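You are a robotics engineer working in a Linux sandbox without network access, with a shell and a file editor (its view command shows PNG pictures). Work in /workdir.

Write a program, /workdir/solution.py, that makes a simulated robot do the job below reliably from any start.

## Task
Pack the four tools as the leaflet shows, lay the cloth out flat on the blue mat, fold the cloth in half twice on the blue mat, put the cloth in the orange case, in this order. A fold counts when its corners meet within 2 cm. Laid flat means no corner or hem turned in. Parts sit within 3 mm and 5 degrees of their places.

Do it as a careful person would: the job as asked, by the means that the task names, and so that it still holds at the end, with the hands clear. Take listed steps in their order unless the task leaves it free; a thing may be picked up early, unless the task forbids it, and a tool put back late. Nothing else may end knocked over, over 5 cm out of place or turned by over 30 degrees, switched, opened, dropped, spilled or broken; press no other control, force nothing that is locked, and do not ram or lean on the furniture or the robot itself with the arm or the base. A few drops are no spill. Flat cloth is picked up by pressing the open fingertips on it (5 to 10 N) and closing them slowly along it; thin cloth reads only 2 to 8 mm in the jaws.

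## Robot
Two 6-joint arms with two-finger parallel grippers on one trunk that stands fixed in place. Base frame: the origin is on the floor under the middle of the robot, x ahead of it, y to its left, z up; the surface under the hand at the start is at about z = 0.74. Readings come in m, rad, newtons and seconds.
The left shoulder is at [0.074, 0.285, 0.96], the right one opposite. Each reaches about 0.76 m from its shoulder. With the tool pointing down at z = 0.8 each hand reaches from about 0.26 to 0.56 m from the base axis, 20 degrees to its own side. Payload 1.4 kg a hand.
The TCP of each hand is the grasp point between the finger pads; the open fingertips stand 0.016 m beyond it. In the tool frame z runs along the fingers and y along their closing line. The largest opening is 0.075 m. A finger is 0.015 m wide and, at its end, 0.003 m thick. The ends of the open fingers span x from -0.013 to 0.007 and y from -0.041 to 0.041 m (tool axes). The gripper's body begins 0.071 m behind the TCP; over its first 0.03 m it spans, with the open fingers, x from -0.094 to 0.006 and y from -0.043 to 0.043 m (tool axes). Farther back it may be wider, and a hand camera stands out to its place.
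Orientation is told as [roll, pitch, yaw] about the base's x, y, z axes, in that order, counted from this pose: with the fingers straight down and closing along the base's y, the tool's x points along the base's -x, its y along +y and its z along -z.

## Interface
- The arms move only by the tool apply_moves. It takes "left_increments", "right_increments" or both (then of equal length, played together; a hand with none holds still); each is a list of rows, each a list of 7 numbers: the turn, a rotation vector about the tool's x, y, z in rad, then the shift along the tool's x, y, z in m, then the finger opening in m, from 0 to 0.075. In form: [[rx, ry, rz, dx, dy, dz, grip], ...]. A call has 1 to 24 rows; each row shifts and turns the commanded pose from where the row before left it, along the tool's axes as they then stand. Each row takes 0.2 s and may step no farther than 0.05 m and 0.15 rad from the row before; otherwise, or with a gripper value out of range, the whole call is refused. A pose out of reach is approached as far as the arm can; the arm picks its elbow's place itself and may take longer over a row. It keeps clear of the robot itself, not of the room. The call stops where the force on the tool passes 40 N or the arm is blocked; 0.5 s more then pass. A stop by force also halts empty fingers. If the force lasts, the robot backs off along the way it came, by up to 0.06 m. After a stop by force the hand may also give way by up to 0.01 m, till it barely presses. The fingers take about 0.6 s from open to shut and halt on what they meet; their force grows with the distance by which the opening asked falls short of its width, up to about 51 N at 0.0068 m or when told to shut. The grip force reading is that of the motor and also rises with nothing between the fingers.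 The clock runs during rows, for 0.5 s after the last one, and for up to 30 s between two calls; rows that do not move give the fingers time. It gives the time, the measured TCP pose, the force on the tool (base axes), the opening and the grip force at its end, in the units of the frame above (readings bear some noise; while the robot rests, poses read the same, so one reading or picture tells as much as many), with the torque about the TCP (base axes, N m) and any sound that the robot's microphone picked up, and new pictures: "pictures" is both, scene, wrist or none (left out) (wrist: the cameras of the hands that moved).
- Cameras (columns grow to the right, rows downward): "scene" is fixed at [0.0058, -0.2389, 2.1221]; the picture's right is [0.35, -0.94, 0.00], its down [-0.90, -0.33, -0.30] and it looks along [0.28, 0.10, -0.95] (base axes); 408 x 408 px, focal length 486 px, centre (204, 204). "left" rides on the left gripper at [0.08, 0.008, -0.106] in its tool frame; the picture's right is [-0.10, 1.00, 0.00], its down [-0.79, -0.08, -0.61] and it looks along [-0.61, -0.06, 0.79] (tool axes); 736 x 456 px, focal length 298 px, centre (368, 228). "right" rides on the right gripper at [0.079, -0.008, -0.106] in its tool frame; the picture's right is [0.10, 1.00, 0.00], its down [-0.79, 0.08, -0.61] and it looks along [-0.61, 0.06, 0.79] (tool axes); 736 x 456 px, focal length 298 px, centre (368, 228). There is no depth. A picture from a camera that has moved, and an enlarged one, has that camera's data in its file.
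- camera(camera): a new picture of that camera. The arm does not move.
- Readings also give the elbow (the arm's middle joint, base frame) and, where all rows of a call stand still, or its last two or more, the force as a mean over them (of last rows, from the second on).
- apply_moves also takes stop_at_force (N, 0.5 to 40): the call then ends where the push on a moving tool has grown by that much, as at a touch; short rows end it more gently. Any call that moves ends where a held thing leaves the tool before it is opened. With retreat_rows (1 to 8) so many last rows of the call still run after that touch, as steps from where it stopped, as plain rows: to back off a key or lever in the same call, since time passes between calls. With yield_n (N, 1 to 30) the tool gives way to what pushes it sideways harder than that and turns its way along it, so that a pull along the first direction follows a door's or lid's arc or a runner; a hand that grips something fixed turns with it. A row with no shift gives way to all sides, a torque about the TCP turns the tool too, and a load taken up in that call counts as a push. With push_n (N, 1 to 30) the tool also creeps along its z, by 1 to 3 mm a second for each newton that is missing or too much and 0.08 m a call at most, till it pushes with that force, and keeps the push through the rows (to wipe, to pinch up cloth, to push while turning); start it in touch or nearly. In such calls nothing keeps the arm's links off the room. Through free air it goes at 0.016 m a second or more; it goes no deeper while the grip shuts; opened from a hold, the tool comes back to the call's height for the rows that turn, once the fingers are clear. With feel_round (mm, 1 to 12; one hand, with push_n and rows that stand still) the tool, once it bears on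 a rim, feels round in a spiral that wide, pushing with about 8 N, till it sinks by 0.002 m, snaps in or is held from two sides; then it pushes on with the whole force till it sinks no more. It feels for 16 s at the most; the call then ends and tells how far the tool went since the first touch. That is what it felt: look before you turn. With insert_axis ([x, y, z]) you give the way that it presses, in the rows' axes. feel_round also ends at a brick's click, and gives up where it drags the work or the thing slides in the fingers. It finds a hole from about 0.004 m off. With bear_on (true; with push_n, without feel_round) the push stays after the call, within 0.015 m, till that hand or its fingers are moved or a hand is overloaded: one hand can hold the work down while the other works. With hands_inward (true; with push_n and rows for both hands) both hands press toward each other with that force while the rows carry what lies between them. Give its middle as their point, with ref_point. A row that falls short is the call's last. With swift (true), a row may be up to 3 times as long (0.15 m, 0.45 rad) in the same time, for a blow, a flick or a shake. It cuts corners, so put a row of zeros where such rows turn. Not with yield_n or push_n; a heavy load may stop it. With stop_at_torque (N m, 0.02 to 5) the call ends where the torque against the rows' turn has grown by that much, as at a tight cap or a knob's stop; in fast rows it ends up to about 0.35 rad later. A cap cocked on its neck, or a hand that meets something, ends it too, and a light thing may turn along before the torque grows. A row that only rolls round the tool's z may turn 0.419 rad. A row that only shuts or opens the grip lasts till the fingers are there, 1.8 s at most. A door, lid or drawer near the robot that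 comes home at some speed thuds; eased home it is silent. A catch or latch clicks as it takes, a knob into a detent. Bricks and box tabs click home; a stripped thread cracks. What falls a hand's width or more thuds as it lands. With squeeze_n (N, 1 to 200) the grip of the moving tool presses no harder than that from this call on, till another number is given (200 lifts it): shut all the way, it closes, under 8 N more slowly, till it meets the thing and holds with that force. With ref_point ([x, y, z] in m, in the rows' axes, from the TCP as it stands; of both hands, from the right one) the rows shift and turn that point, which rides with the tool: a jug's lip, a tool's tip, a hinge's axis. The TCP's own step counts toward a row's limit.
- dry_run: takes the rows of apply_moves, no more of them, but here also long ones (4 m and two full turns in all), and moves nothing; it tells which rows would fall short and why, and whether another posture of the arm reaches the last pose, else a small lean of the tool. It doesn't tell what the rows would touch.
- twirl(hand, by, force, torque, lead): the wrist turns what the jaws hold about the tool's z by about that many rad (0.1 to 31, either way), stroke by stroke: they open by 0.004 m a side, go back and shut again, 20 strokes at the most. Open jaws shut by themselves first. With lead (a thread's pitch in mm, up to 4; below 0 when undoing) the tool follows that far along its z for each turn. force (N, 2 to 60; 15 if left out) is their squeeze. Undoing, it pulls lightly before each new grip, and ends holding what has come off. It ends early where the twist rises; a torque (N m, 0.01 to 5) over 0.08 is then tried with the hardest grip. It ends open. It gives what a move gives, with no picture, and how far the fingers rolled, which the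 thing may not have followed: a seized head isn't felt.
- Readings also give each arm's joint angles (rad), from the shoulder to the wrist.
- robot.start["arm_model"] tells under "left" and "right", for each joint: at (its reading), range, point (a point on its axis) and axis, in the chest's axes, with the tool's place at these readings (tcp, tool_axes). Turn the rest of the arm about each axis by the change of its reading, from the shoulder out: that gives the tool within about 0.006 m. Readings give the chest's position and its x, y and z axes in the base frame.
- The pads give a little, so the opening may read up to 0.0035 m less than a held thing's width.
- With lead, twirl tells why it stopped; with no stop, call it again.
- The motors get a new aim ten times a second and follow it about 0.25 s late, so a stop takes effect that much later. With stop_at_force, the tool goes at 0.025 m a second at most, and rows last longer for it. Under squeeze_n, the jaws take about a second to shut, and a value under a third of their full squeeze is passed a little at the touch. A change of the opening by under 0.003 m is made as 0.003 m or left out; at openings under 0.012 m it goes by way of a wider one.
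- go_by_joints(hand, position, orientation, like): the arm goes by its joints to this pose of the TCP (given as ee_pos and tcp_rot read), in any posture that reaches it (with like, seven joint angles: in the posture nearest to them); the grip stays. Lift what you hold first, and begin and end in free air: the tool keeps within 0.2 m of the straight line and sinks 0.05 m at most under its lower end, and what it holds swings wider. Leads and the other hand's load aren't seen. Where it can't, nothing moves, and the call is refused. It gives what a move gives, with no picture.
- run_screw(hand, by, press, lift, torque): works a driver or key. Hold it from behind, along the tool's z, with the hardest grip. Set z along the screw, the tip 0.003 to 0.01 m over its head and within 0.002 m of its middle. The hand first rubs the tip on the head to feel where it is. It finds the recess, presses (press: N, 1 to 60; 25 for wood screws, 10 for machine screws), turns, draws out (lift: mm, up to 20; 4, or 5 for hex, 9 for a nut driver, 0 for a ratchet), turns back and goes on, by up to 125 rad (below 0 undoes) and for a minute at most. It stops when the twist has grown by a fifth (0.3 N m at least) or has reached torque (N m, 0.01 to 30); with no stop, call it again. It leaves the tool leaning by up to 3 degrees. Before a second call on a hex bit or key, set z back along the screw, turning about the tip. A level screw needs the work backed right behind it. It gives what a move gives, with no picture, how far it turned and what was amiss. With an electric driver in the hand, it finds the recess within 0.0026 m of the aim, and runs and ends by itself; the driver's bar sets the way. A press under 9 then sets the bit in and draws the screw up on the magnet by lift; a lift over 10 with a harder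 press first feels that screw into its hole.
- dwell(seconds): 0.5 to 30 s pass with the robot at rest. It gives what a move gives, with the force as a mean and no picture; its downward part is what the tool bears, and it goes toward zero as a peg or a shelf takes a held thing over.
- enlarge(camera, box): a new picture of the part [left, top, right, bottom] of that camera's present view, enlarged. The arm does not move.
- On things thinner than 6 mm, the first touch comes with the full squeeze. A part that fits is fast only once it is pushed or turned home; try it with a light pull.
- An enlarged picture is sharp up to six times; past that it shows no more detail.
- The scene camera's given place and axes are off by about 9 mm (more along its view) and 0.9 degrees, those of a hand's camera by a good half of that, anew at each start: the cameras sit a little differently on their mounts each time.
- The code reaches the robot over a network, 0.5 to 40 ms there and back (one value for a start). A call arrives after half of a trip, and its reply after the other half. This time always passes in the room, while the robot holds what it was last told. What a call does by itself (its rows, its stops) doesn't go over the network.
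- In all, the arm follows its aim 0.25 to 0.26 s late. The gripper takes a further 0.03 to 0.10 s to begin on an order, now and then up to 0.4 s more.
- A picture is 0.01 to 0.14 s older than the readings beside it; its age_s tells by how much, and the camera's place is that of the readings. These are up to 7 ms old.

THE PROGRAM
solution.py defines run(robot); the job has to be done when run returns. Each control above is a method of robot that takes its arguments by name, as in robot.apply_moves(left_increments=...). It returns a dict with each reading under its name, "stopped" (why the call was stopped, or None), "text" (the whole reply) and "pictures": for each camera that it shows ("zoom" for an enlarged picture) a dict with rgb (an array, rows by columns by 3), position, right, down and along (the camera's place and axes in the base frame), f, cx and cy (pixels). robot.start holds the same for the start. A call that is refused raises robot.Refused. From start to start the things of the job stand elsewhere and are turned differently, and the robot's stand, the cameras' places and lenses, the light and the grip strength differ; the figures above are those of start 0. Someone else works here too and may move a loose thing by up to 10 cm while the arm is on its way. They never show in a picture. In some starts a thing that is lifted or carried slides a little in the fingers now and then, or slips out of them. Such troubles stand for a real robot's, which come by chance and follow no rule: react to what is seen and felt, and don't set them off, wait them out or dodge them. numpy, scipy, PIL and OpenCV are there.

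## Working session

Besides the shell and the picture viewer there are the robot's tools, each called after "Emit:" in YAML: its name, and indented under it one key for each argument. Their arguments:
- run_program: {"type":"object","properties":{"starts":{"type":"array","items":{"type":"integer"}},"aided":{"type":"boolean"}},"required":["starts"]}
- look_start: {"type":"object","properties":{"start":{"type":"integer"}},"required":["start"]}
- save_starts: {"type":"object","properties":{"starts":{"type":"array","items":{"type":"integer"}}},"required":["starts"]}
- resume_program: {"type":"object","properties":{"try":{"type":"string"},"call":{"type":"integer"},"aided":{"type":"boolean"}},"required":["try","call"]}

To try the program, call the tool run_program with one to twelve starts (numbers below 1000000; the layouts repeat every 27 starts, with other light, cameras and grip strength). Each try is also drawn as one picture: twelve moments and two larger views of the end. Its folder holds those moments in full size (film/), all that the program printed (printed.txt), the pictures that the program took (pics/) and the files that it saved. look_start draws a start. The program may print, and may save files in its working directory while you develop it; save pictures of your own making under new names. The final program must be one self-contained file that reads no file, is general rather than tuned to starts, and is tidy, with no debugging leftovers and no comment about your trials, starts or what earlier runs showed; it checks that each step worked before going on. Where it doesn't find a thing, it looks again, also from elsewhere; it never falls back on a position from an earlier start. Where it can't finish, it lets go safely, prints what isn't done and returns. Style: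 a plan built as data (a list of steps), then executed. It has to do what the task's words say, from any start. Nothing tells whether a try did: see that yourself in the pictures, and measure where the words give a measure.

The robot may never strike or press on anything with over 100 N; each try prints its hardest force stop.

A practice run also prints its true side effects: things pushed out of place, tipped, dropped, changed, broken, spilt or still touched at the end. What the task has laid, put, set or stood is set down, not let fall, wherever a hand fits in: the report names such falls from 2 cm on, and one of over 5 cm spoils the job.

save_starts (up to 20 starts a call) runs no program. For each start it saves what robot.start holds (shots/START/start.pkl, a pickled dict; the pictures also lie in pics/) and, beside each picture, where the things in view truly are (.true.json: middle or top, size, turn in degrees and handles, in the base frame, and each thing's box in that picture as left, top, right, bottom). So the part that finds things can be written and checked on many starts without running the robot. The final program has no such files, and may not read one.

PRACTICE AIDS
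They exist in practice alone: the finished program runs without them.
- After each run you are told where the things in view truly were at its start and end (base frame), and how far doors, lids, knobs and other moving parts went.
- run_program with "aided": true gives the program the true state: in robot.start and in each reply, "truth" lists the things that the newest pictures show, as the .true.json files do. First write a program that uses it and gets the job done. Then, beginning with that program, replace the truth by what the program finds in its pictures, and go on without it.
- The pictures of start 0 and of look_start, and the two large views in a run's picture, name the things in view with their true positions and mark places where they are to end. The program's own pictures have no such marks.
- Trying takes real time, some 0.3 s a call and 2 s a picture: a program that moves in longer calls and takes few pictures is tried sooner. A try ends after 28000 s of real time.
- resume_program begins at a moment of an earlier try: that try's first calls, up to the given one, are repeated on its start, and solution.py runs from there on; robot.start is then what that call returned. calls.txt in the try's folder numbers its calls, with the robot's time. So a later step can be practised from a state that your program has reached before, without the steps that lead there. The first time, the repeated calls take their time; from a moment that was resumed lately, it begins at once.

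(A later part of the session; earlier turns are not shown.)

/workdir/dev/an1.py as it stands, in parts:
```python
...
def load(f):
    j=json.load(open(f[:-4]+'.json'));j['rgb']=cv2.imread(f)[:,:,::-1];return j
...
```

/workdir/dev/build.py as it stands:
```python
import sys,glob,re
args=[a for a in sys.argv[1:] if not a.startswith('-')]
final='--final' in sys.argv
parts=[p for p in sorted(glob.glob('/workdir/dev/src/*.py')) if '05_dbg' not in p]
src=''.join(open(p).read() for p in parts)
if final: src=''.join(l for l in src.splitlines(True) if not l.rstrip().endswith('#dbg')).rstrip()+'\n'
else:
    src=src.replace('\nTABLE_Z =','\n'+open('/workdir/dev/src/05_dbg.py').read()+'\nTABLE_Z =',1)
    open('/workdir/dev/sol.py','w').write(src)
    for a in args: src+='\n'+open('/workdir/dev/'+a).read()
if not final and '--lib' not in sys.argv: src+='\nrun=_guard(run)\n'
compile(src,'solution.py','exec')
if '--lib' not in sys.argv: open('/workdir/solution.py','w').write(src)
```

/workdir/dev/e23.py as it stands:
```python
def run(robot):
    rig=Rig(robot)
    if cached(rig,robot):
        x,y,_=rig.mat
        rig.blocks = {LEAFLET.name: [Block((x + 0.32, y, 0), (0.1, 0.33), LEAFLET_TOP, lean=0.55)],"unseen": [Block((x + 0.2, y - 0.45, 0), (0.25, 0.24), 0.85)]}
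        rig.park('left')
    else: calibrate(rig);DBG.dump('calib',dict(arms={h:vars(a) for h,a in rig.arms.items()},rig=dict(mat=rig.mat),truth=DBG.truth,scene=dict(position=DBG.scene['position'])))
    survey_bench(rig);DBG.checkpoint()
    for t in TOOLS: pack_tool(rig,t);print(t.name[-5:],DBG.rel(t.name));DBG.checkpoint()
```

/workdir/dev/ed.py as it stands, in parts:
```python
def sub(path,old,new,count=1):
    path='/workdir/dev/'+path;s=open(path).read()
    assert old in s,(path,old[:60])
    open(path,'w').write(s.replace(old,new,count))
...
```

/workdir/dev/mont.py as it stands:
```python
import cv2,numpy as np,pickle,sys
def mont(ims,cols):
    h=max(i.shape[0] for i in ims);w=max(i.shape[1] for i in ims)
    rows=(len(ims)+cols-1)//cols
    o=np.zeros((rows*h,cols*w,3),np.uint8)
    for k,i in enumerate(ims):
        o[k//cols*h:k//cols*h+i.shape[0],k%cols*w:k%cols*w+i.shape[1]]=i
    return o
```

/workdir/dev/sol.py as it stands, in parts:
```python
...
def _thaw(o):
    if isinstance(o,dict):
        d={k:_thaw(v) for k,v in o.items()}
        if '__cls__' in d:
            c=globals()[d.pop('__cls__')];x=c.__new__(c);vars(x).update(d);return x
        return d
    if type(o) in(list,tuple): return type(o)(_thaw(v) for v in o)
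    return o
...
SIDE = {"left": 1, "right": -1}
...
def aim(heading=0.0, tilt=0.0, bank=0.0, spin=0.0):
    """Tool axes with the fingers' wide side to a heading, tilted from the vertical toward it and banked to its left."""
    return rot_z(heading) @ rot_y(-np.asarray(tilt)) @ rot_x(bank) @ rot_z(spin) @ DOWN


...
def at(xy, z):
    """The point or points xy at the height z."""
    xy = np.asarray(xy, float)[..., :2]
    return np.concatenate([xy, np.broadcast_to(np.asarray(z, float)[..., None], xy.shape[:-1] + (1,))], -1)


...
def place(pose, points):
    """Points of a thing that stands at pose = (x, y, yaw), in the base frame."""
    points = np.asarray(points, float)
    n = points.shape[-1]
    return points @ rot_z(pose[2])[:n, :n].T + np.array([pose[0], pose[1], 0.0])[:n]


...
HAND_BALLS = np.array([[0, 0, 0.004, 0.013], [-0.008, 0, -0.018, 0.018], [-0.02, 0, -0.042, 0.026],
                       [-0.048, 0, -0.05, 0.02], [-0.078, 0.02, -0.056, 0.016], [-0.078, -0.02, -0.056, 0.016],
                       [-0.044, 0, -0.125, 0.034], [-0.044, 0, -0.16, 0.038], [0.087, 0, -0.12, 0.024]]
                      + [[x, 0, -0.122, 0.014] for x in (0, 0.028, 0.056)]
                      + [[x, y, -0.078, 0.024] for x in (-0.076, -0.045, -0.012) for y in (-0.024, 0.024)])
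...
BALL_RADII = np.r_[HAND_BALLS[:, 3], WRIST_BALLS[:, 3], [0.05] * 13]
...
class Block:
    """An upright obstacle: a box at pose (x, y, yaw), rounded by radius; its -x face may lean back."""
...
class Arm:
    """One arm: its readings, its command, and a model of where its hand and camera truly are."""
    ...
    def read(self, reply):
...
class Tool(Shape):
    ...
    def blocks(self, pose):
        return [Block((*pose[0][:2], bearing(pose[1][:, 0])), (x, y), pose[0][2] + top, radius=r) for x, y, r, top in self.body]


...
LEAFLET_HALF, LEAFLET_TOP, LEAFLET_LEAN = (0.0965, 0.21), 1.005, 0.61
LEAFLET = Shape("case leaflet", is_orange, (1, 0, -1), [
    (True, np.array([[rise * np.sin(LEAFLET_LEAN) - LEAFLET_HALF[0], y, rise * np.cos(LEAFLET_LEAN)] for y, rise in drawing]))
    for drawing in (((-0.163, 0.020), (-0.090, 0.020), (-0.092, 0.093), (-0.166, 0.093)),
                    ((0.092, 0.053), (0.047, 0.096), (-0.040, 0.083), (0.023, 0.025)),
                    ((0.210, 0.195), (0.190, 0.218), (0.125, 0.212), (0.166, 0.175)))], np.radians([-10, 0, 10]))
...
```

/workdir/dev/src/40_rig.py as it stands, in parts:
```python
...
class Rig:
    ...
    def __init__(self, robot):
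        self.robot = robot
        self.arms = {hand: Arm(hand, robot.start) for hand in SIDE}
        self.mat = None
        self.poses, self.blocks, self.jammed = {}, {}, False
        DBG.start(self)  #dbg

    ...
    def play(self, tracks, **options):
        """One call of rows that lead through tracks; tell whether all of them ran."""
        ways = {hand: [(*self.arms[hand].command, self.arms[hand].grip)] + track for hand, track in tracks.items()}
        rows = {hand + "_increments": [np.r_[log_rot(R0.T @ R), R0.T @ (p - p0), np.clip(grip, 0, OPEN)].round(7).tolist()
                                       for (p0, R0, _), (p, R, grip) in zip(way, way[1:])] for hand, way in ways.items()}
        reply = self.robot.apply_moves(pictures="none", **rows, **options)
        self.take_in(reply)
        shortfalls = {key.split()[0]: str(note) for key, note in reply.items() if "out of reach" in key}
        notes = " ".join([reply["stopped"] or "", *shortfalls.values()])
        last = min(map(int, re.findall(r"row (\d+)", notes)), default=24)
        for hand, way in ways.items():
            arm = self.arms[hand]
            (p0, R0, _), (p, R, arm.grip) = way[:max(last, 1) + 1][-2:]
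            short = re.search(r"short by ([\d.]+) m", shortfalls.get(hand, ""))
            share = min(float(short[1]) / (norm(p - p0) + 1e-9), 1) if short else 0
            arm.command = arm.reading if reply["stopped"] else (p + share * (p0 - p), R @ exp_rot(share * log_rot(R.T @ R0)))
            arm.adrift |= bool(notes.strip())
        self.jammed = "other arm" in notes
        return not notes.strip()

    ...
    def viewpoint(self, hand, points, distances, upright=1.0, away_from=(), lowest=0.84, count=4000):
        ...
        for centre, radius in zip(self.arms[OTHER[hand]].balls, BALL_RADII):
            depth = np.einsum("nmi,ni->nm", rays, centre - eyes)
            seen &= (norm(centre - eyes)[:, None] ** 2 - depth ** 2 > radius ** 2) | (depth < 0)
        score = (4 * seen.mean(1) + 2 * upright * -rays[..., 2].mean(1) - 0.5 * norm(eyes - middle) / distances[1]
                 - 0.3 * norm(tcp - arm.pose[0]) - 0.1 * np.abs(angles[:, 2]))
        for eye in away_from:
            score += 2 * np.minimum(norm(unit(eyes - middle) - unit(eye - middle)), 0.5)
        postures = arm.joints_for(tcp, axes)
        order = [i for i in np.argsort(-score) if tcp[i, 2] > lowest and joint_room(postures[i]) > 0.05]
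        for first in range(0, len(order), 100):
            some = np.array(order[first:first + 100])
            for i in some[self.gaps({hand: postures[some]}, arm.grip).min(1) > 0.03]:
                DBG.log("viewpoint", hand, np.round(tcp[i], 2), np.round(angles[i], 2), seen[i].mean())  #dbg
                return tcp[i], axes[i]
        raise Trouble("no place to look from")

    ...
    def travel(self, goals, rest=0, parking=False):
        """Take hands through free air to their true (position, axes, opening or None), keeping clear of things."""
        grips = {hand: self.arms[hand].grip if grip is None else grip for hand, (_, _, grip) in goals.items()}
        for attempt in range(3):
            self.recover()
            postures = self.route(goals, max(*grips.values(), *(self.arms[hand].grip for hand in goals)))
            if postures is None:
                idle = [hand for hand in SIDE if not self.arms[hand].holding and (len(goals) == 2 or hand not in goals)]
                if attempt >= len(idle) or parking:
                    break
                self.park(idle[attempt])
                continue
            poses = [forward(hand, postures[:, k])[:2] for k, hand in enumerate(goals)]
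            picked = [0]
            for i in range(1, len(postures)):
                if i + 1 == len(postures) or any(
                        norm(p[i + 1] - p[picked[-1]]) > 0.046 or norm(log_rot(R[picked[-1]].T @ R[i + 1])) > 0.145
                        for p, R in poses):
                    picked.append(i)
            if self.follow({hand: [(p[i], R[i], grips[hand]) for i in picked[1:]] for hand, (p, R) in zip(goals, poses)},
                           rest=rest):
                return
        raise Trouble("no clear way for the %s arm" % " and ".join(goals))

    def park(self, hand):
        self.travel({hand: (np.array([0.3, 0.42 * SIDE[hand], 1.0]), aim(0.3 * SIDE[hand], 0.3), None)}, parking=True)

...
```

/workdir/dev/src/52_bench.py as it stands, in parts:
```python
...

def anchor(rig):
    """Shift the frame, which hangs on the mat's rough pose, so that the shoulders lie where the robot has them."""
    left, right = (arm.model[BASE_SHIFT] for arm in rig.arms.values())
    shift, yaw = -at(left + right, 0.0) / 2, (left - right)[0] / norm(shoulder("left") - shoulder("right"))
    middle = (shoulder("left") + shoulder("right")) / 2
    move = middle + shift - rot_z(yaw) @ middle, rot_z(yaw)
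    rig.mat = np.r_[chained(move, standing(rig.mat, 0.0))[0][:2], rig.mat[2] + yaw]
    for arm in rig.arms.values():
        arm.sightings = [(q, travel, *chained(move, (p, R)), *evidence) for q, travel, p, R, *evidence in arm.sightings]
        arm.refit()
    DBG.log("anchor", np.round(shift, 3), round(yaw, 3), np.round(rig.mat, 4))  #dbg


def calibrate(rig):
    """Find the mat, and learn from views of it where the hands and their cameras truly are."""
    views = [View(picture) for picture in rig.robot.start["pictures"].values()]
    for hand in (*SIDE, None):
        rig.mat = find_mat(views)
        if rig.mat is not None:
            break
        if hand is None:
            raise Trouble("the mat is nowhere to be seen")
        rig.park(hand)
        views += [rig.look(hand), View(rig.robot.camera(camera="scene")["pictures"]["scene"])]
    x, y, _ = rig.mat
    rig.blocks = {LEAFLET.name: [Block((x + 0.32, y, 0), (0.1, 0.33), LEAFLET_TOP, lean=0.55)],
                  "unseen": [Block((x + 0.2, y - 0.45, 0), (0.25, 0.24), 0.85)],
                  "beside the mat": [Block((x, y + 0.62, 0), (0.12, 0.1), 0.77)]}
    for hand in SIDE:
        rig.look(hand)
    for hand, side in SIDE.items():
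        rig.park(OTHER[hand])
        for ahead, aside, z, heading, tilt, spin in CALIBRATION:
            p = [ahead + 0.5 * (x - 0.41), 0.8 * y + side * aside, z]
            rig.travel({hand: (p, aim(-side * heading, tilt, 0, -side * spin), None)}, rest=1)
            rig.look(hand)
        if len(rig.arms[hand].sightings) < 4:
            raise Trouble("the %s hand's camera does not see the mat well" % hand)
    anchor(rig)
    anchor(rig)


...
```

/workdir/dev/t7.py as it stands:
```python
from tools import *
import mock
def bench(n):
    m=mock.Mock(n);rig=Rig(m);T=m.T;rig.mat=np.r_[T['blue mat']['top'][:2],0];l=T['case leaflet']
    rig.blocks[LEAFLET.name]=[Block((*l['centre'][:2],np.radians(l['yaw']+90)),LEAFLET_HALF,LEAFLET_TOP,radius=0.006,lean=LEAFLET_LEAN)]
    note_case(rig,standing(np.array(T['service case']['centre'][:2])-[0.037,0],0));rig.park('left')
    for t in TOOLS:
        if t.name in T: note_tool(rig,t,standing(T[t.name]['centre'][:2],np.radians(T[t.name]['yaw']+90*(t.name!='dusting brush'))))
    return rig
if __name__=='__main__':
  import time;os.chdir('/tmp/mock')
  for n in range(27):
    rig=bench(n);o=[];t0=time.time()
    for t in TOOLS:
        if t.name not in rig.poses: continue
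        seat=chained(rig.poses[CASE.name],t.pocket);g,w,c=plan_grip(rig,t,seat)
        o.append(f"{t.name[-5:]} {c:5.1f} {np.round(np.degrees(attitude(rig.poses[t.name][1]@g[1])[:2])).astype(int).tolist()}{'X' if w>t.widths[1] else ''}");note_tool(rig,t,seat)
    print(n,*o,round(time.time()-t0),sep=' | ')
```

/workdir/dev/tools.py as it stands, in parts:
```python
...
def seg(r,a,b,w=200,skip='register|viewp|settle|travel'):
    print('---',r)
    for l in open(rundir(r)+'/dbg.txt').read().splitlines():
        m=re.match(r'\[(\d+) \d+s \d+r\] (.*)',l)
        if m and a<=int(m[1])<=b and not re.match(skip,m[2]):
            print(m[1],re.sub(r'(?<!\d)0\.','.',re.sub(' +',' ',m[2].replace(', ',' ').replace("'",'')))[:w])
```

View /workdir/dev/m1.png

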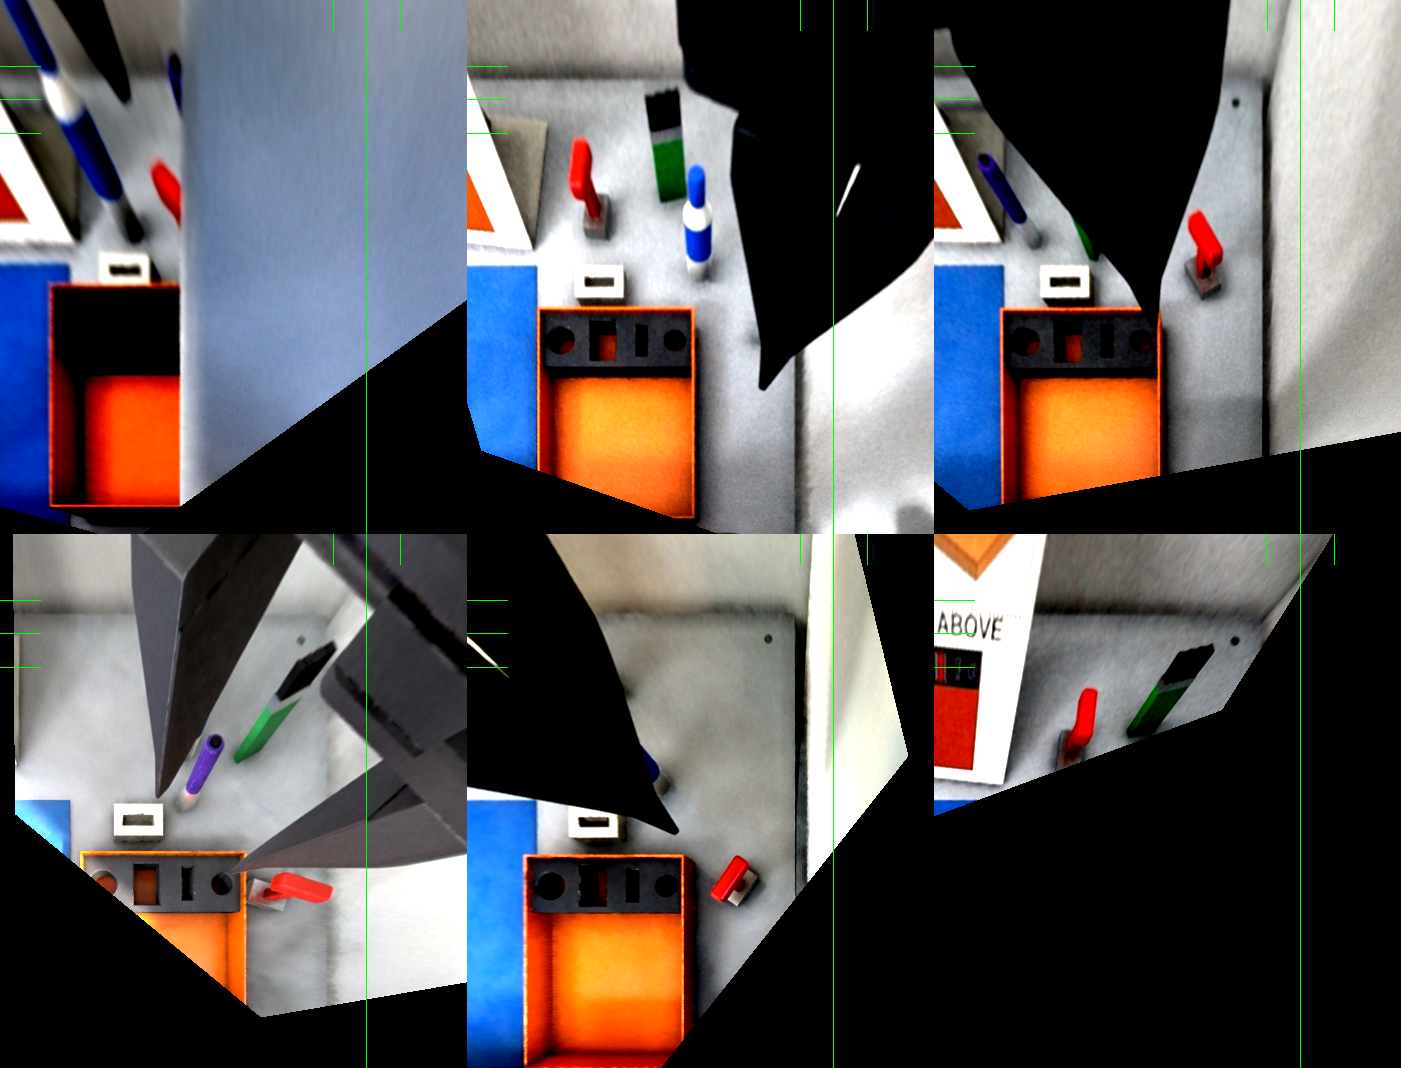

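```bash
cd /workdir/dev; cat > e24.py <<'E'
def run(robot):
    s=robot.start;q=np.delete(s['right_joint angles'],2)
    st=_thaw(_pickle.load(open(_glob.glob('/workdir/runs/043_start24/calib*.pkl')[0],'rb')))
    a=Arm.__new__(Arm);vars(a).update(st['arms']['right']);a.read(s);b=a.balls;y=b[:,1]-BALL_RADII-st['rig']['mat'][1];k=np.argsort(y)[:4]
    print(k,y[k].round(3),b[k].round(3).tolist(),len(HAND_BALLS),s['right_contact_force'])
E
python build.py x0.py e24.py
```

```text
(no output)
```

Emit:
resume_program:
  try: "043_start24"
  call: 43

```text
start 24: the program ran to its end; ended at 53 s after 0 calls; force stops 0; side effects: none; picture: runs/044_start24/film.png
truly, at the start (base frame, m): screen spray middle [0.551, -0.387, 0.793], turned 126.0 degrees; module puller middle [0.625, -0.238, 0.772], turned 83.0 degrees; dusting brush middle [0.664, -0.347, 0.785], turned -76.0 degrees; pocket torch middle [0.454, -0.479, 0.782], turned 60.0 degrees; cloth middle [0.367, 0.409, 0.761], its own corners [[0.255, 0.433, 0.749], [0.311, 0.387, 0.741], [0.437, 0.345, 0.741], [0.418, 0.51, 0.743]], 23% lying open; blue mat top [0.36, 0.06, 0.742], turned -90.0 degrees; orange case top [0.288, -0.275, 0.744], turned -90.0 degrees; service case middle [0.325, -0.275, 0.758], turned -90.0 degrees; brush holder middle [0.52, -0.245, 0.749], turned -90.0 degrees; case leaflet middle [0.699, 0.057, 0.873], turned -96.0 degrees
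truly, at the end (base frame, m): screen spray middle [0.551, -0.387, 0.793], turned 126.0 degrees; module puller middle [0.625, -0.238, 0.772], turned 83.0 degrees; dusting brush middle [0.664, -0.347, 0.785], turned -76.0 degrees; pocket torch middle [0.454, -0.479, 0.782], turned 60.0 degrees; cloth middle [0.367, 0.409, 0.761], its own corners [[0.255, 0.433, 0.749], [0.311, 0.387, 0.741], [0.437, 0.345, 0.741], [0.418, 0.51, 0.743]], 23% lying open; blue mat top [0.36, 0.06, 0.742], turned -90.0 degrees; orange case top [0.288, -0.275, 0.744], turned -90.0 degrees; service case middle [0.325, -0.275, 0.758], turned -90.0 degrees; scrap tray middle [0.38, 0.645, 0.755], turned -90.0 degrees; brush holder middle [0.52, -0.245, 0.749], turned -90.0 degrees
[24  8 22 21] [-0.612 -0.604 -0.6   -0.599] [[0.337, -0.528, 1.156], [0.237, -0.519, 1.039], [0.347, -0.515, 1.172], [0.346, -0.514, 1.14]] 18 [0.2, 1.3, 0.1]
```

```bash
cd /workdir/dev; python - <<'E'
from ed import *
sub('src/52_bench.py','''    x, y, _ = rig.mat
    rig.blocks = {LEAFLET.name: [Block((x + 0.32, y, 0), (0.1, 0.33), LEAFLET_TOP, lean=0.55)],
                  "unseen": [Block((x + 0.2, y - 0.45, 0), (0.25, 0.24), 0.85)],
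                  "beside the mat": [Block((x, y + 0.62, 0), (0.12, 0.1), 0.77)]}
''','''    fence(rig)
    x, y, _ = rig.mat
''')
sub('src/52_bench.py','''    anchor(rig)
    anchor(rig)
''','''    anchor(rig)
    fence(rig)
''')
sub('src/52_bench.py','''def calibrate(rig):''','''def fence(rig):
    """Keep the arms out of the walls and of the parts of the table that have not been looked at."""
    def block(middle, half, top, **options):
        return Block((*place(rig.mat, middle), rig.mat[2]), half, top, **options)

    rig.blocks = {"walls": [block((0, -1.112), (1.5, 0.5), 3.0), block((0.99, 0), (0.5, 1.5), 3.0)],
                  "far left": [block((0, 0.62), (0.12, 0.1), 0.77), block((0, 0.9), (0.2, 0.16), 0.86)],
                  LEAFLET.name: [block((0.32, 0), (0.1, 0.33), LEAFLET_TOP, lean=0.55)],
                  "unseen": [block((0.2, -0.45), (0.25, 0.24), 0.85)]}


def calibrate(rig):''')
sub('src/40_rig.py','''        self.travel({hand: (np.array([0.3, 0.42 * SIDE[hand], 1.0]), aim(0.3 * SIDE[hand], 0.3), None)}, parking=True)''',
'''        y = 0.42 if hand == "left" else -0.3 if self.mat is None else max(self.mat[1] - 0.48, -0.42)
        self.travel({hand: (np.array([0.3, y, 1.0]), aim(0.2 * SIDE[hand], 0.3), None)}, parking=True)''')
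sub('src/40_rig.py','if tcp[i, 2] > lowest and joint_room','if tcp[i, 2] > lowest and eyes[i, 0] > 0.2 and joint_room')
sub('t7.py',";l=T['case leaflet']\n",";l=T['case leaflet'];fence(rig);del rig.blocks['unseen']\n")
sub('e23.py','''        x,y,_=rig.mat
        rig.blocks = {LEAFLET.name: [Block((x + 0.32, y, 0), (0.1, 0.33), LEAFLET_TOP, lean=0.55)],"unseen": [Block((x + 0.2, y - 0.45, 0), (0.25, 0.24), 0.85)]}
        rig.park('left')''',"        fence(rig);rig.park('left')")
E
python build.py --lib; python t7.py | sed 's/  */ /g; s/spray//; s/uller//; s/brush//; s/torch//'
```

```text
0 |  0.9 [-47, 40] |  2.3 [-30, 40]X |  0.5 [12, 40] |  0.7 [-37, 40] | 1
1 |  0.6 [6, 30] |  0.8 [41, 15] |  0.5 [20, 35] |  0.7 [7, 40] | 1
2 |  0.6 [9, 30] |  0.7 [26, 10] |  324.3 [-54, 0] |  0.6 [-6, 25] | 1
3 |  0.7 [-23, 40] |  2.3 [-51, 45]X |  0.3 [-53, 5] |  2.9 [72, 55] | 1
4 |  0.7 [-88, 35] |  0.9 [-43, 25] |  0.6 [-40, 35] |  0.7 [-33, 40] | 1
5 |  0.5 [7, 25] |  0.7 [-42, 10] |  1.3 [-21, 25]X |  0.4 [24, 10] | 1
6 |  0.5 [-17, 20] |  324.8 [63, 10] |  0.4 [-24, 20] |  0.3 [-23, 0] | 1
7 |  0.8 [21, 50] |  0.7 [-11, 15] |  0.2 [-44, 0] |  0.4 [16, 10] | 1
8 |  0.5 [-28, 20] |  1.6 [-8, 25] |  0.4 [27, 15] |  0.3 [8, 10] | 1
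9 |  0.4 [6, 15] |  0.7 [-34, 10] |  0.7 [44, 55] |  0.5 [9, 20] | 1
10 |  0.6 [-13, 35] |  2.3 [-25, 25]X |  0.4 [37, 15] |  0.3 [-13, 15] | 1
11 |  0.5 [-18, 15] |  0.8 [19, 50] |  1.2 [-28, 45]X |  0.5 [1, 20] | 1
12 |  0.5 [-22, 25] |  5.3 [-35, 50]X |  0.3 [3, 15] |  0.4 [-1, 10] | 1
13 |  0.8 [-20, 50] |  324.7 [-55, 10] |  0.5 [14, 30] |  0.3 [-27, 0] | 1
14 |  0.5 [7, 15] |  0.9 [-83, 55] |  1.3 [-93, 30]X |  0.3 [-12, 5] | 1
15 |  0.6 [16, 0] |  324.8 [67, 10] |  0.2 [24, 0] |  0.3 [14, 0] | 1
16 |  0.8 [8, 50] |  0.8 [-23, 45] |  0.7 [-120, 25] |  0.7 [-13, 40] | 1
17 |  0.7 [28, 40] |  2.8 [11, 35]X |  0.3 [-16, 5] |  0.7 [-9, 40] | 1
18 |  0.7 [6, 40] |  1.0 [11, 55] |  0.7 [-129, 10] |  1.9 [1, 55] | 1
19 |  0.5 [-1, 10] |  4.3 [-26, 40]X |  4.7 [-40, 45]X |  0.7 [1, 25] | 1
20 |  0.6 [-8, 30] |  0.7 [-24, 20] |  0.2 [0, 10] | 1
21 |  0.7 [8, 40] |  324.9 [81, 10] |  0.3 [25, 5] |  0.9 [39, 55] | 1
22 |  0.6 [-37, 25] |  6.3 [-69, 45] |  0.4 [24, 15] |  0.4 [-12, 20] | 1
23 |  0.6 [-8, 25] |  0.9 [-107, 10] |  1.6 [-60, 35] |  0.3 [-13, 10] | 1
24 |  0.5 [-9, 10] |  0.9 [-7, 35] |  1.2 [14, 35]X |  0.3 [15, 0] | 1
25 |  1.0 [14, 55] |  1.9 [30, 20] |  0.3 [-17, 15] |  0.4 [23, 20] | 1
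26 |  0.5 [-8, 10] |  2.3 [-4, 35]X |  1.8 [-36, 25] |  0.6 [-11, 25] | 1
```

```bash
cd /workdir/dev; python - <<'E'
from ed import *
sub('src/40_rig.py','''        self.jammed = "other arm" in notes
''','''        self.jammed, self.bumped = "other arm" in notes, "outside" in notes or "force" in notes
''')
sub('src/40_rig.py','self.poses, self.blocks, self.jammed = {}, {}, False','self.poses, self.blocks, self.jammed, self.bumped = {}, {}, False, False')
sub('src/40_rig.py','''                           rest=rest):
                return
''','''                           rest=rest):
                return
            if self.bumped and not self.jammed:
                break
''')
E
python build.py x0.py e23.py && python mock.py 24 10 2>&1 | tail -3
```

```text
brush true [248  89  -4] yaw -143.0 tilt 0
torch true [220 -87  -4] yaw -178.0 tilt 0
10 sim 125 cpu 10
```

Emit:
run_program:
  starts: [1,9,25,24]
  aided: true

```text
start 1: the program ran to its end; ended at 143 s after 146 calls; force stops 0; side effects: none; picture: runs/045_start1/film.png
truly, at the start (base frame, m): screen spray middle [0.656, -0.237, 0.793], turned 81.0 degrees; module puller middle [0.583, -0.346, 0.772], turned -49.0 degrees; dusting brush middle [0.631, -0.41, 0.785], turned -160.0 degrees; pocket torch middle [0.659, -0.366, 0.782], turned -173.0 degrees; cloth middle [0.431, 0.388, 0.759], its own corners [[0.314, 0.406, 0.746], [0.386, 0.361, 0.741], [0.518, 0.342, 0.742], [0.492, 0.508, 0.741]], 24% lying open; blue mat top [0.41, 0.06, 0.742], turned -90.0 degrees; orange case top [0.338, -0.275, 0.744], turned -90.0 degrees; service case middle [0.375, -0.275, 0.758], turned -90.0 degrees; brush holder middle [0.57, -0.245, 0.749], turned -90.0 degrees
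truly, at the end (base frame, m): screen spray middle [0.479, -0.197, 0.797], turned 138.0 degrees; module puller middle [0.479, -0.256, 0.776], turned -90.0 degrees; dusting brush middle [0.478, -0.309, 0.789], turned -180.0 degrees; pocket torch middle [0.479, -0.355, 0.786], turned -129.0 degrees; cloth middle [0.431, 0.388, 0.759], its own corners [[0.314, 0.406, 0.746], [0.386, 0.361, 0.741], [0.518, 0.342, 0.742], [0.492, 0.508, 0.741]], 24% lying open; blue mat top [0.41, 0.06, 0.742], turned -90.0 degrees; orange case top [0.338, -0.275, 0.744], turned -90.0 degrees; service case middle [0.375, -0.275, 0.758], turned -90.0 degrees; brush holder middle [0.57, -0.245, 0.749], turned -90.0 degrees; scrap tray middle [0.43, 0.645, 0.755], turned -90.0 degrees
spray true [141  78   0] yaw 138.0 tilt 0
uller true [141  19   0] yaw -90.0 tilt 0
brush true [140 -34   0] yaw -180.0 tilt 0
torch true [141 -80   0] yaw -129.0 tilt 0

start 9: the program ran to its end; ended at 81 s after 98 calls; force stops 0; side effects: kit bottle is still touched; picture: runs/045_start9/film.png
truly, at the start (base frame, m): screen spray middle [0.583, -0.278, 0.793], turned 96.0 degrees; module puller middle [0.432, -0.398, 0.772], turned -124.0 degrees; dusting brush middle [0.714, -0.212, 0.785], turned -136.0 degrees; pocket torch middle [0.6, -0.183, 0.782], turned 84.0 degrees; cloth middle [0.366, 0.474, 0.759], its own corners [[0.238, 0.457, 0.745], [0.308, 0.434, 0.741], [0.449, 0.408, 0.741], [0.386, 0.531, 0.763]], 28% lying open; blue mat top [0.36, 0.11, 0.742], turned -90.0 degrees; orange case top [0.288, -0.225, 0.744], turned -90.0 degrees; service case middle [0.325, -0.225, 0.758], turned -90.0 degrees; brush holder middle [0.52, -0.195, 0.749], turned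 -90.0 degrees; case leaflet middle [0.701, 0.152, 0.873], turned -91.0 degrees
truly, at the end (base frame, m): screen spray middle [0.463, -0.154, 0.83], turned 137.0 degrees; module puller middle [0.432, -0.398, 0.772], turned -124.0 degrees; dusting brush middle [0.714, -0.212, 0.785], turned -136.0 degrees; pocket torch middle [0.6, -0.183, 0.782], turned 84.0 degrees; cloth middle [0.366, 0.474, 0.759], its own corners [[0.238, 0.457, 0.745], [0.308, 0.434, 0.741], [0.449, 0.408, 0.741], [0.386, 0.531, 0.763]], 28% lying open; blue mat top [0.36, 0.11, 0.742], turned -90.0 degrees; orange case top [0.288, -0.225, 0.744], turned -90.0 degrees; brush holder middle [0.52, -0.195, 0.749], turned -90.0 degrees; service case middle [0.325, -0.225, 0.758], turned -90.0 degrees; scrap tray middle [0.38, 0.695, 0.755], turned -90.0 degrees; case leaflet middle [0.701, 0.152, 0.873], turned -91.0 degrees
EXC Trouble('the screen spray does not go into its pocket') [86, 2309, 1490, 1454]

start 25: the program ran to its end; ended at 23 s after 18 calls; force stops 0; side effects: none; picture: runs/045_start25/film.png
truly, at the start (base frame, m): screen spray middle [0.729, -0.4, 0.793], turned 149.0 degrees; module puller middle [0.536, -0.54, 0.772], turned 120.0 degrees; dusting brush middle [0.585, -0.384, 0.785], turned -17.0 degrees; pocket torch middle [0.596, -0.29, 0.782], turned 98.0 degrees; cloth middle [0.357, 0.32, 0.757], its own corners [[0.227, 0.315, 0.745], [0.3, 0.292, 0.74], [0.446, 0.263, 0.743], [0.423, 0.455, 0.741]], 33% lying open; blue mat top [0.36, -0.04, 0.742], turned -90.0 degrees; orange case top [0.288, -0.375, 0.744], turned -90.0 degrees; service case middle [0.325, -0.375, 0.758], turned -90.0 degrees; brush holder middle [0.52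, -0.345, 0.749], turned -90.0 degrees; case leaflet middle [0.689, -0.037, 0.873], turned -91.0 degrees
truly, at the end (base frame, m): screen spray middle [0.729, -0.4, 0.793], turned 149.0 degrees; module puller middle [0.536, -0.54, 0.772], turned 120.0 degrees; dusting brush middle [0.585, -0.384, 0.785], turned -17.0 degrees; pocket torch middle [0.596, -0.29, 0.782], turned 98.0 degrees; cloth middle [0.357, 0.32, 0.757], its own corners [[0.227, 0.315, 0.745], [0.3, 0.292, 0.74], [0.446, 0.263, 0.743], [0.423, 0.455, 0.741]], 33% lying open; blue mat top [0.36, -0.04, 0.742], turned -90.0 degrees; orange case top [0.288, -0.375, 0.744], turned -90.0 degrees; scrap tray middle [0.38, 0.545, 0.755], turned -90.0 degrees; service case middle [0.325, -0.375, 0.758], turned -90.0 degrees; brush holder middle [0.52, -0.345, 0.749], turned -90.0 degrees
EXC Trouble('there is no room to grip the screen spray') [86, 2309, 1489]

start 24: the program ran to its end; ended at 91 s after 106 calls; force stops 0; side effects: kit bottle is still touched; picture: runs/045_start24/film.png
truly, at the start (base frame, m): screen spray middle [0.551, -0.387, 0.793], turned 126.0 degrees; module puller middle [0.625, -0.238, 0.772], turned 83.0 degrees; dusting brush middle [0.664, -0.347, 0.785], turned -76.0 degrees; pocket torch middle [0.454, -0.479, 0.782], turned 60.0 degrees; cloth middle [0.367, 0.409, 0.761], its own corners [[0.255, 0.433, 0.749], [0.311, 0.387, 0.741], [0.437, 0.345, 0.741], [0.418, 0.51, 0.743]], 23% lying open; blue mat top [0.36, 0.06, 0.742], turned -90.0 degrees; orange case top [0.288, -0.275, 0.744], turned -90.0 degrees; service case middle [0.325, -0.275, 0.758], turned -90.0 degrees; brush holder middle [0.52, -0.245, 0.749], turned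 -90.0 degrees; case leaflet middle [0.699, 0.057, 0.873], turned -96.0 degrees
truly, at the end (base frame, m): screen spray middle [0.453, -0.203, 0.83], turned -170.0 degrees; module puller middle [0.625, -0.238, 0.772], turned 83.0 degrees; dusting brush middle [0.664, -0.347, 0.785], turned -76.0 degrees; pocket torch middle [0.454, -0.479, 0.782], turned 60.0 degrees; cloth middle [0.367, 0.409, 0.761], its own corners [[0.255, 0.433, 0.749], [0.311, 0.387, 0.741], [0.437, 0.345, 0.741], [0.418, 0.51, 0.743]], 23% lying open; blue mat top [0.36, 0.06, 0.742], turned -90.0 degrees; orange case top [0.288, -0.275, 0.744], turned -90.0 degrees; brush holder middle [0.52, -0.245, 0.749], turned -90.0 degrees; service case middle [0.325, -0.275, 0.758], turned -90.0 degrees; scrap tray middle [0.38, 0.645, 0.755], turned -90.0 degrees; case leaflet middle [0.699, 0.057, 0.873], turned -96.0 degrees
EXC Trouble('the screen spray does not go into its pocket') [86, 2309, 1490, 1454]
```

```bash
cd /workdir/dev; python - <<'E'
from tools import *
seg('045_start1',0,85,w=130);seg('045_start9',10,52,w=130);seg('045_start25',10,99,w=130)
E
```

```text
--- 045_start1
6 find case leaflet (array([.85 .85]) off [-5.5 2.7 -.1] .3)
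10 find service case (array([.99 .98]) off [ 1. -1.9 .3] -.2)
17 find screen spray (array([.91 .89 .87]) off [ 2.8 -1. .2] .0)
17 find module puller (array([.98 .97 .97]) off [ 1.4 -1.5 .3] -1.1)
17 find dusting brush (array([.98 .68 .22]) off [ 3.9 -1.7 .1] -2.2)
17 find pocket torch (array([.92 .88 .81]) off [ 4. -2.5 . ] .0)
17 refit screen spray [.89 .87 .91] off [ 2.8 -1.1 .1] .0
17 refit module puller [.98 .97 .97] off [ 1.4 -1.6 .3] -1.0
17 refit dusting brush [.97 .98 .94] off [ 3.9 -1.7 .1] -2.1
17 refit pocket torch [.88 .82 .92] off [ 3.9 -2.4 . ] .0
18 checkpoint 18
18 grip screen spray .56 [ 1. 30.] .034
20 seen [.95] off [ .9 -.5 .1] .0
23 seen [.9] off [ 1.3 -1.6 .1] .0
28 gripped .0325 [ 2.5 -.4 2.3]
30 held [.95] [ . .6 -1. ] [-.6 .2 .3] off [ 1. -1.1 1.6] .0
32 held [.95] [-.1 . -.2] [-.2 -.3 .1] off [ 1.5 -.3 .8] .0
32 case [.99] off [ 2.1 1. -.9] .0
35 held [.93] [-. . -.3] [-.1 -.3 .1] off [ 1.1 -1. .4] .0
35 case [.99] off [ 1.9 .9 -1.5] .1
41 over off [ 1.3 -.3 .8] .0 true [139 77 27] yaw 138.0 tilt 1
42 dipped .0241 true [140 78 22] yaw 138.0 tilt 1
44 held [.93] [-.1 -.1 -.2] [ . -.3 -. ] off [ .8 -1.7 1.7] .0
44 case [.99] off [ 2.6 .7 -1. ] .1
48 held [.94] [ . . -.1] [-. -. -.] off [ .6 -.7 1.5] .0
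48 case [.99] off [ 1.9 1.5 -1.3] .1
54 over off [ 1.1 -.9 1.7] .0 true [139 78 27] yaw 138.0 tilt 1
55 dipped .0163 true [140 78 14] yaw 138.0 tilt 1
56 sunk .0021 true [140 79 0] yaw 138.0 tilt 1
57 sunk .0016 true [141 79 0] yaw 138.0 tilt 1
60 packed [.97] [.1 .3 3.5] [ 1.1 -.4 -. ] true [141 78 0] yaw 138.0 tilt 0
61 checkpoint 61
61 grip module puller .65 [40. 15.] .018
63 seen [.99] off [-.6 -1.5 .3] .3
68 seen [.97] off [ .2 -1.4 .3] .2
71 gripped .0198 [ .5 .6 -. ]
73 held [.7] [-.5 . -.8] [-.1 -1.2 . ] off [ .7 -1.6 1.5] .2
75 held [.82] [ .3 -.2 . ] [.2 .1 .1] off [ .3 -1.5 1.8] -.3
75 case [.98] off [ 1.6 -1.6 1.5] .0
79 held [.81] [-. -.1 -.1] [ .1 -.1 . ] off [ .8 -1.6 1.5] -.1
79 case [.95] off [ 1.3 -1.2 1.5] .0
85 over off [ .4 -1.9 1.4] -.1 true [139 19 28] yaw -90.0 tilt 2
--- 045_start9
10 find service case (array([.87 .87]) off [40.5 -.2 .4] -.0)
17 find screen spray (array([.94 .94 .91]) off [ .7 -.5 .2] -.0)
17 find module puller (array([1. 1. .99]) off [-.1 -.8 .2] -.6)
17 find dusting brush (array([1. 1. .73]) off [ 2.9 -.3 .1] -.4)
17 find pocket torch (array([.97 .93 .91]) off [ .8 -.6 .2] .0)
17 refit screen spray [.94 .94 .92] off [ .7 -.5 .2] -.0
17 refit module puller [.99 1. 1. ] off [-.1 -.8 .2] -.6
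17 refit dusting brush [1. 1. 1.] off [ 2.7 -.3 .1] -.4
17 refit pocket torch [.97 .93 .91] off [ 1. -.6 .2] .0
18 checkpoint 18
18 grip screen spray .43 [ 4. 15.] .034
20 seen [.96] off [.4 .5 .2] -.0
22 seen [.97] off [ .5 -.7 .2] -.0
27 gripped .0329 [-2.2 -.2 -4.2]
29 held [.97] [-.3 .2 -.4] [ .1 .1 -.1] off [ 1.7 -.1 .5] -.0
31 held [.98] [-. .1 -.5] [-.1 -.5 .1] off [1. .2 1.1] -.0
31 case [.48] off [40.5 -.1 .5] -.0
34 held [.99] [-.1 -. -.1] [-. -.1 -. ] off [ .6 -.2 .4] -.0
34 case [.5] off [40.9 -. .6] -.0
40 over off [ 1.4 -.1 .7] -.0 true [178 76 32] yaw 137.0 tilt 0
41 dipped .031 true [178 76 32] yaw 137.0 tilt 0
43 held [.99] [ . . -.1] [-. -. .] off [ 1.4 -.2 .9] -.0
43 case [.51] off [41.1 -.6 .7] -.1
47 held [.99] [-. -. .] [ . . -.] off [.7 .3 1. ] -.0
47 case [.48] off [42. -.2 .8] .1
--- 045_start25
10 find service case (array([.85 .85]) off [-36.5 -.8 .6] .2)
17 find screen spray (array([.93 .89 .87]) off [ 3.5 -1.1 . ] -.0)
17 find module puller (array([.99 .99 . ]) off [ 1.4 -1.6 .1] -1.0)
17 find dusting brush (array([.98 .96 .89]) off [ 2.6 -.4 .2] 3.3)
17 find pocket torch (array([.97 .94 .9 ]) off [ 1.4 -.4 .2] .0)
17 refit screen spray [.89 .88 .93] off [ 3.5 -1. . ] -.0
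17 refit module puller [. .99 .98] off [ 1.4 -1.6 .1] -1.0
17 refit dusting brush [.89 .98 .96] off [ 2.7 -.4 .2] 3.4
17 refit pocket torch [.94 .97 .91] off [ 1.3 -.4 .2] .0
18 checkpoint 18
18 grip screen spray 15.06 [-21. 50.] .034
18 TROUBLE there is no room to grip the screen spray []
18 Traceback (most recent call last):
```

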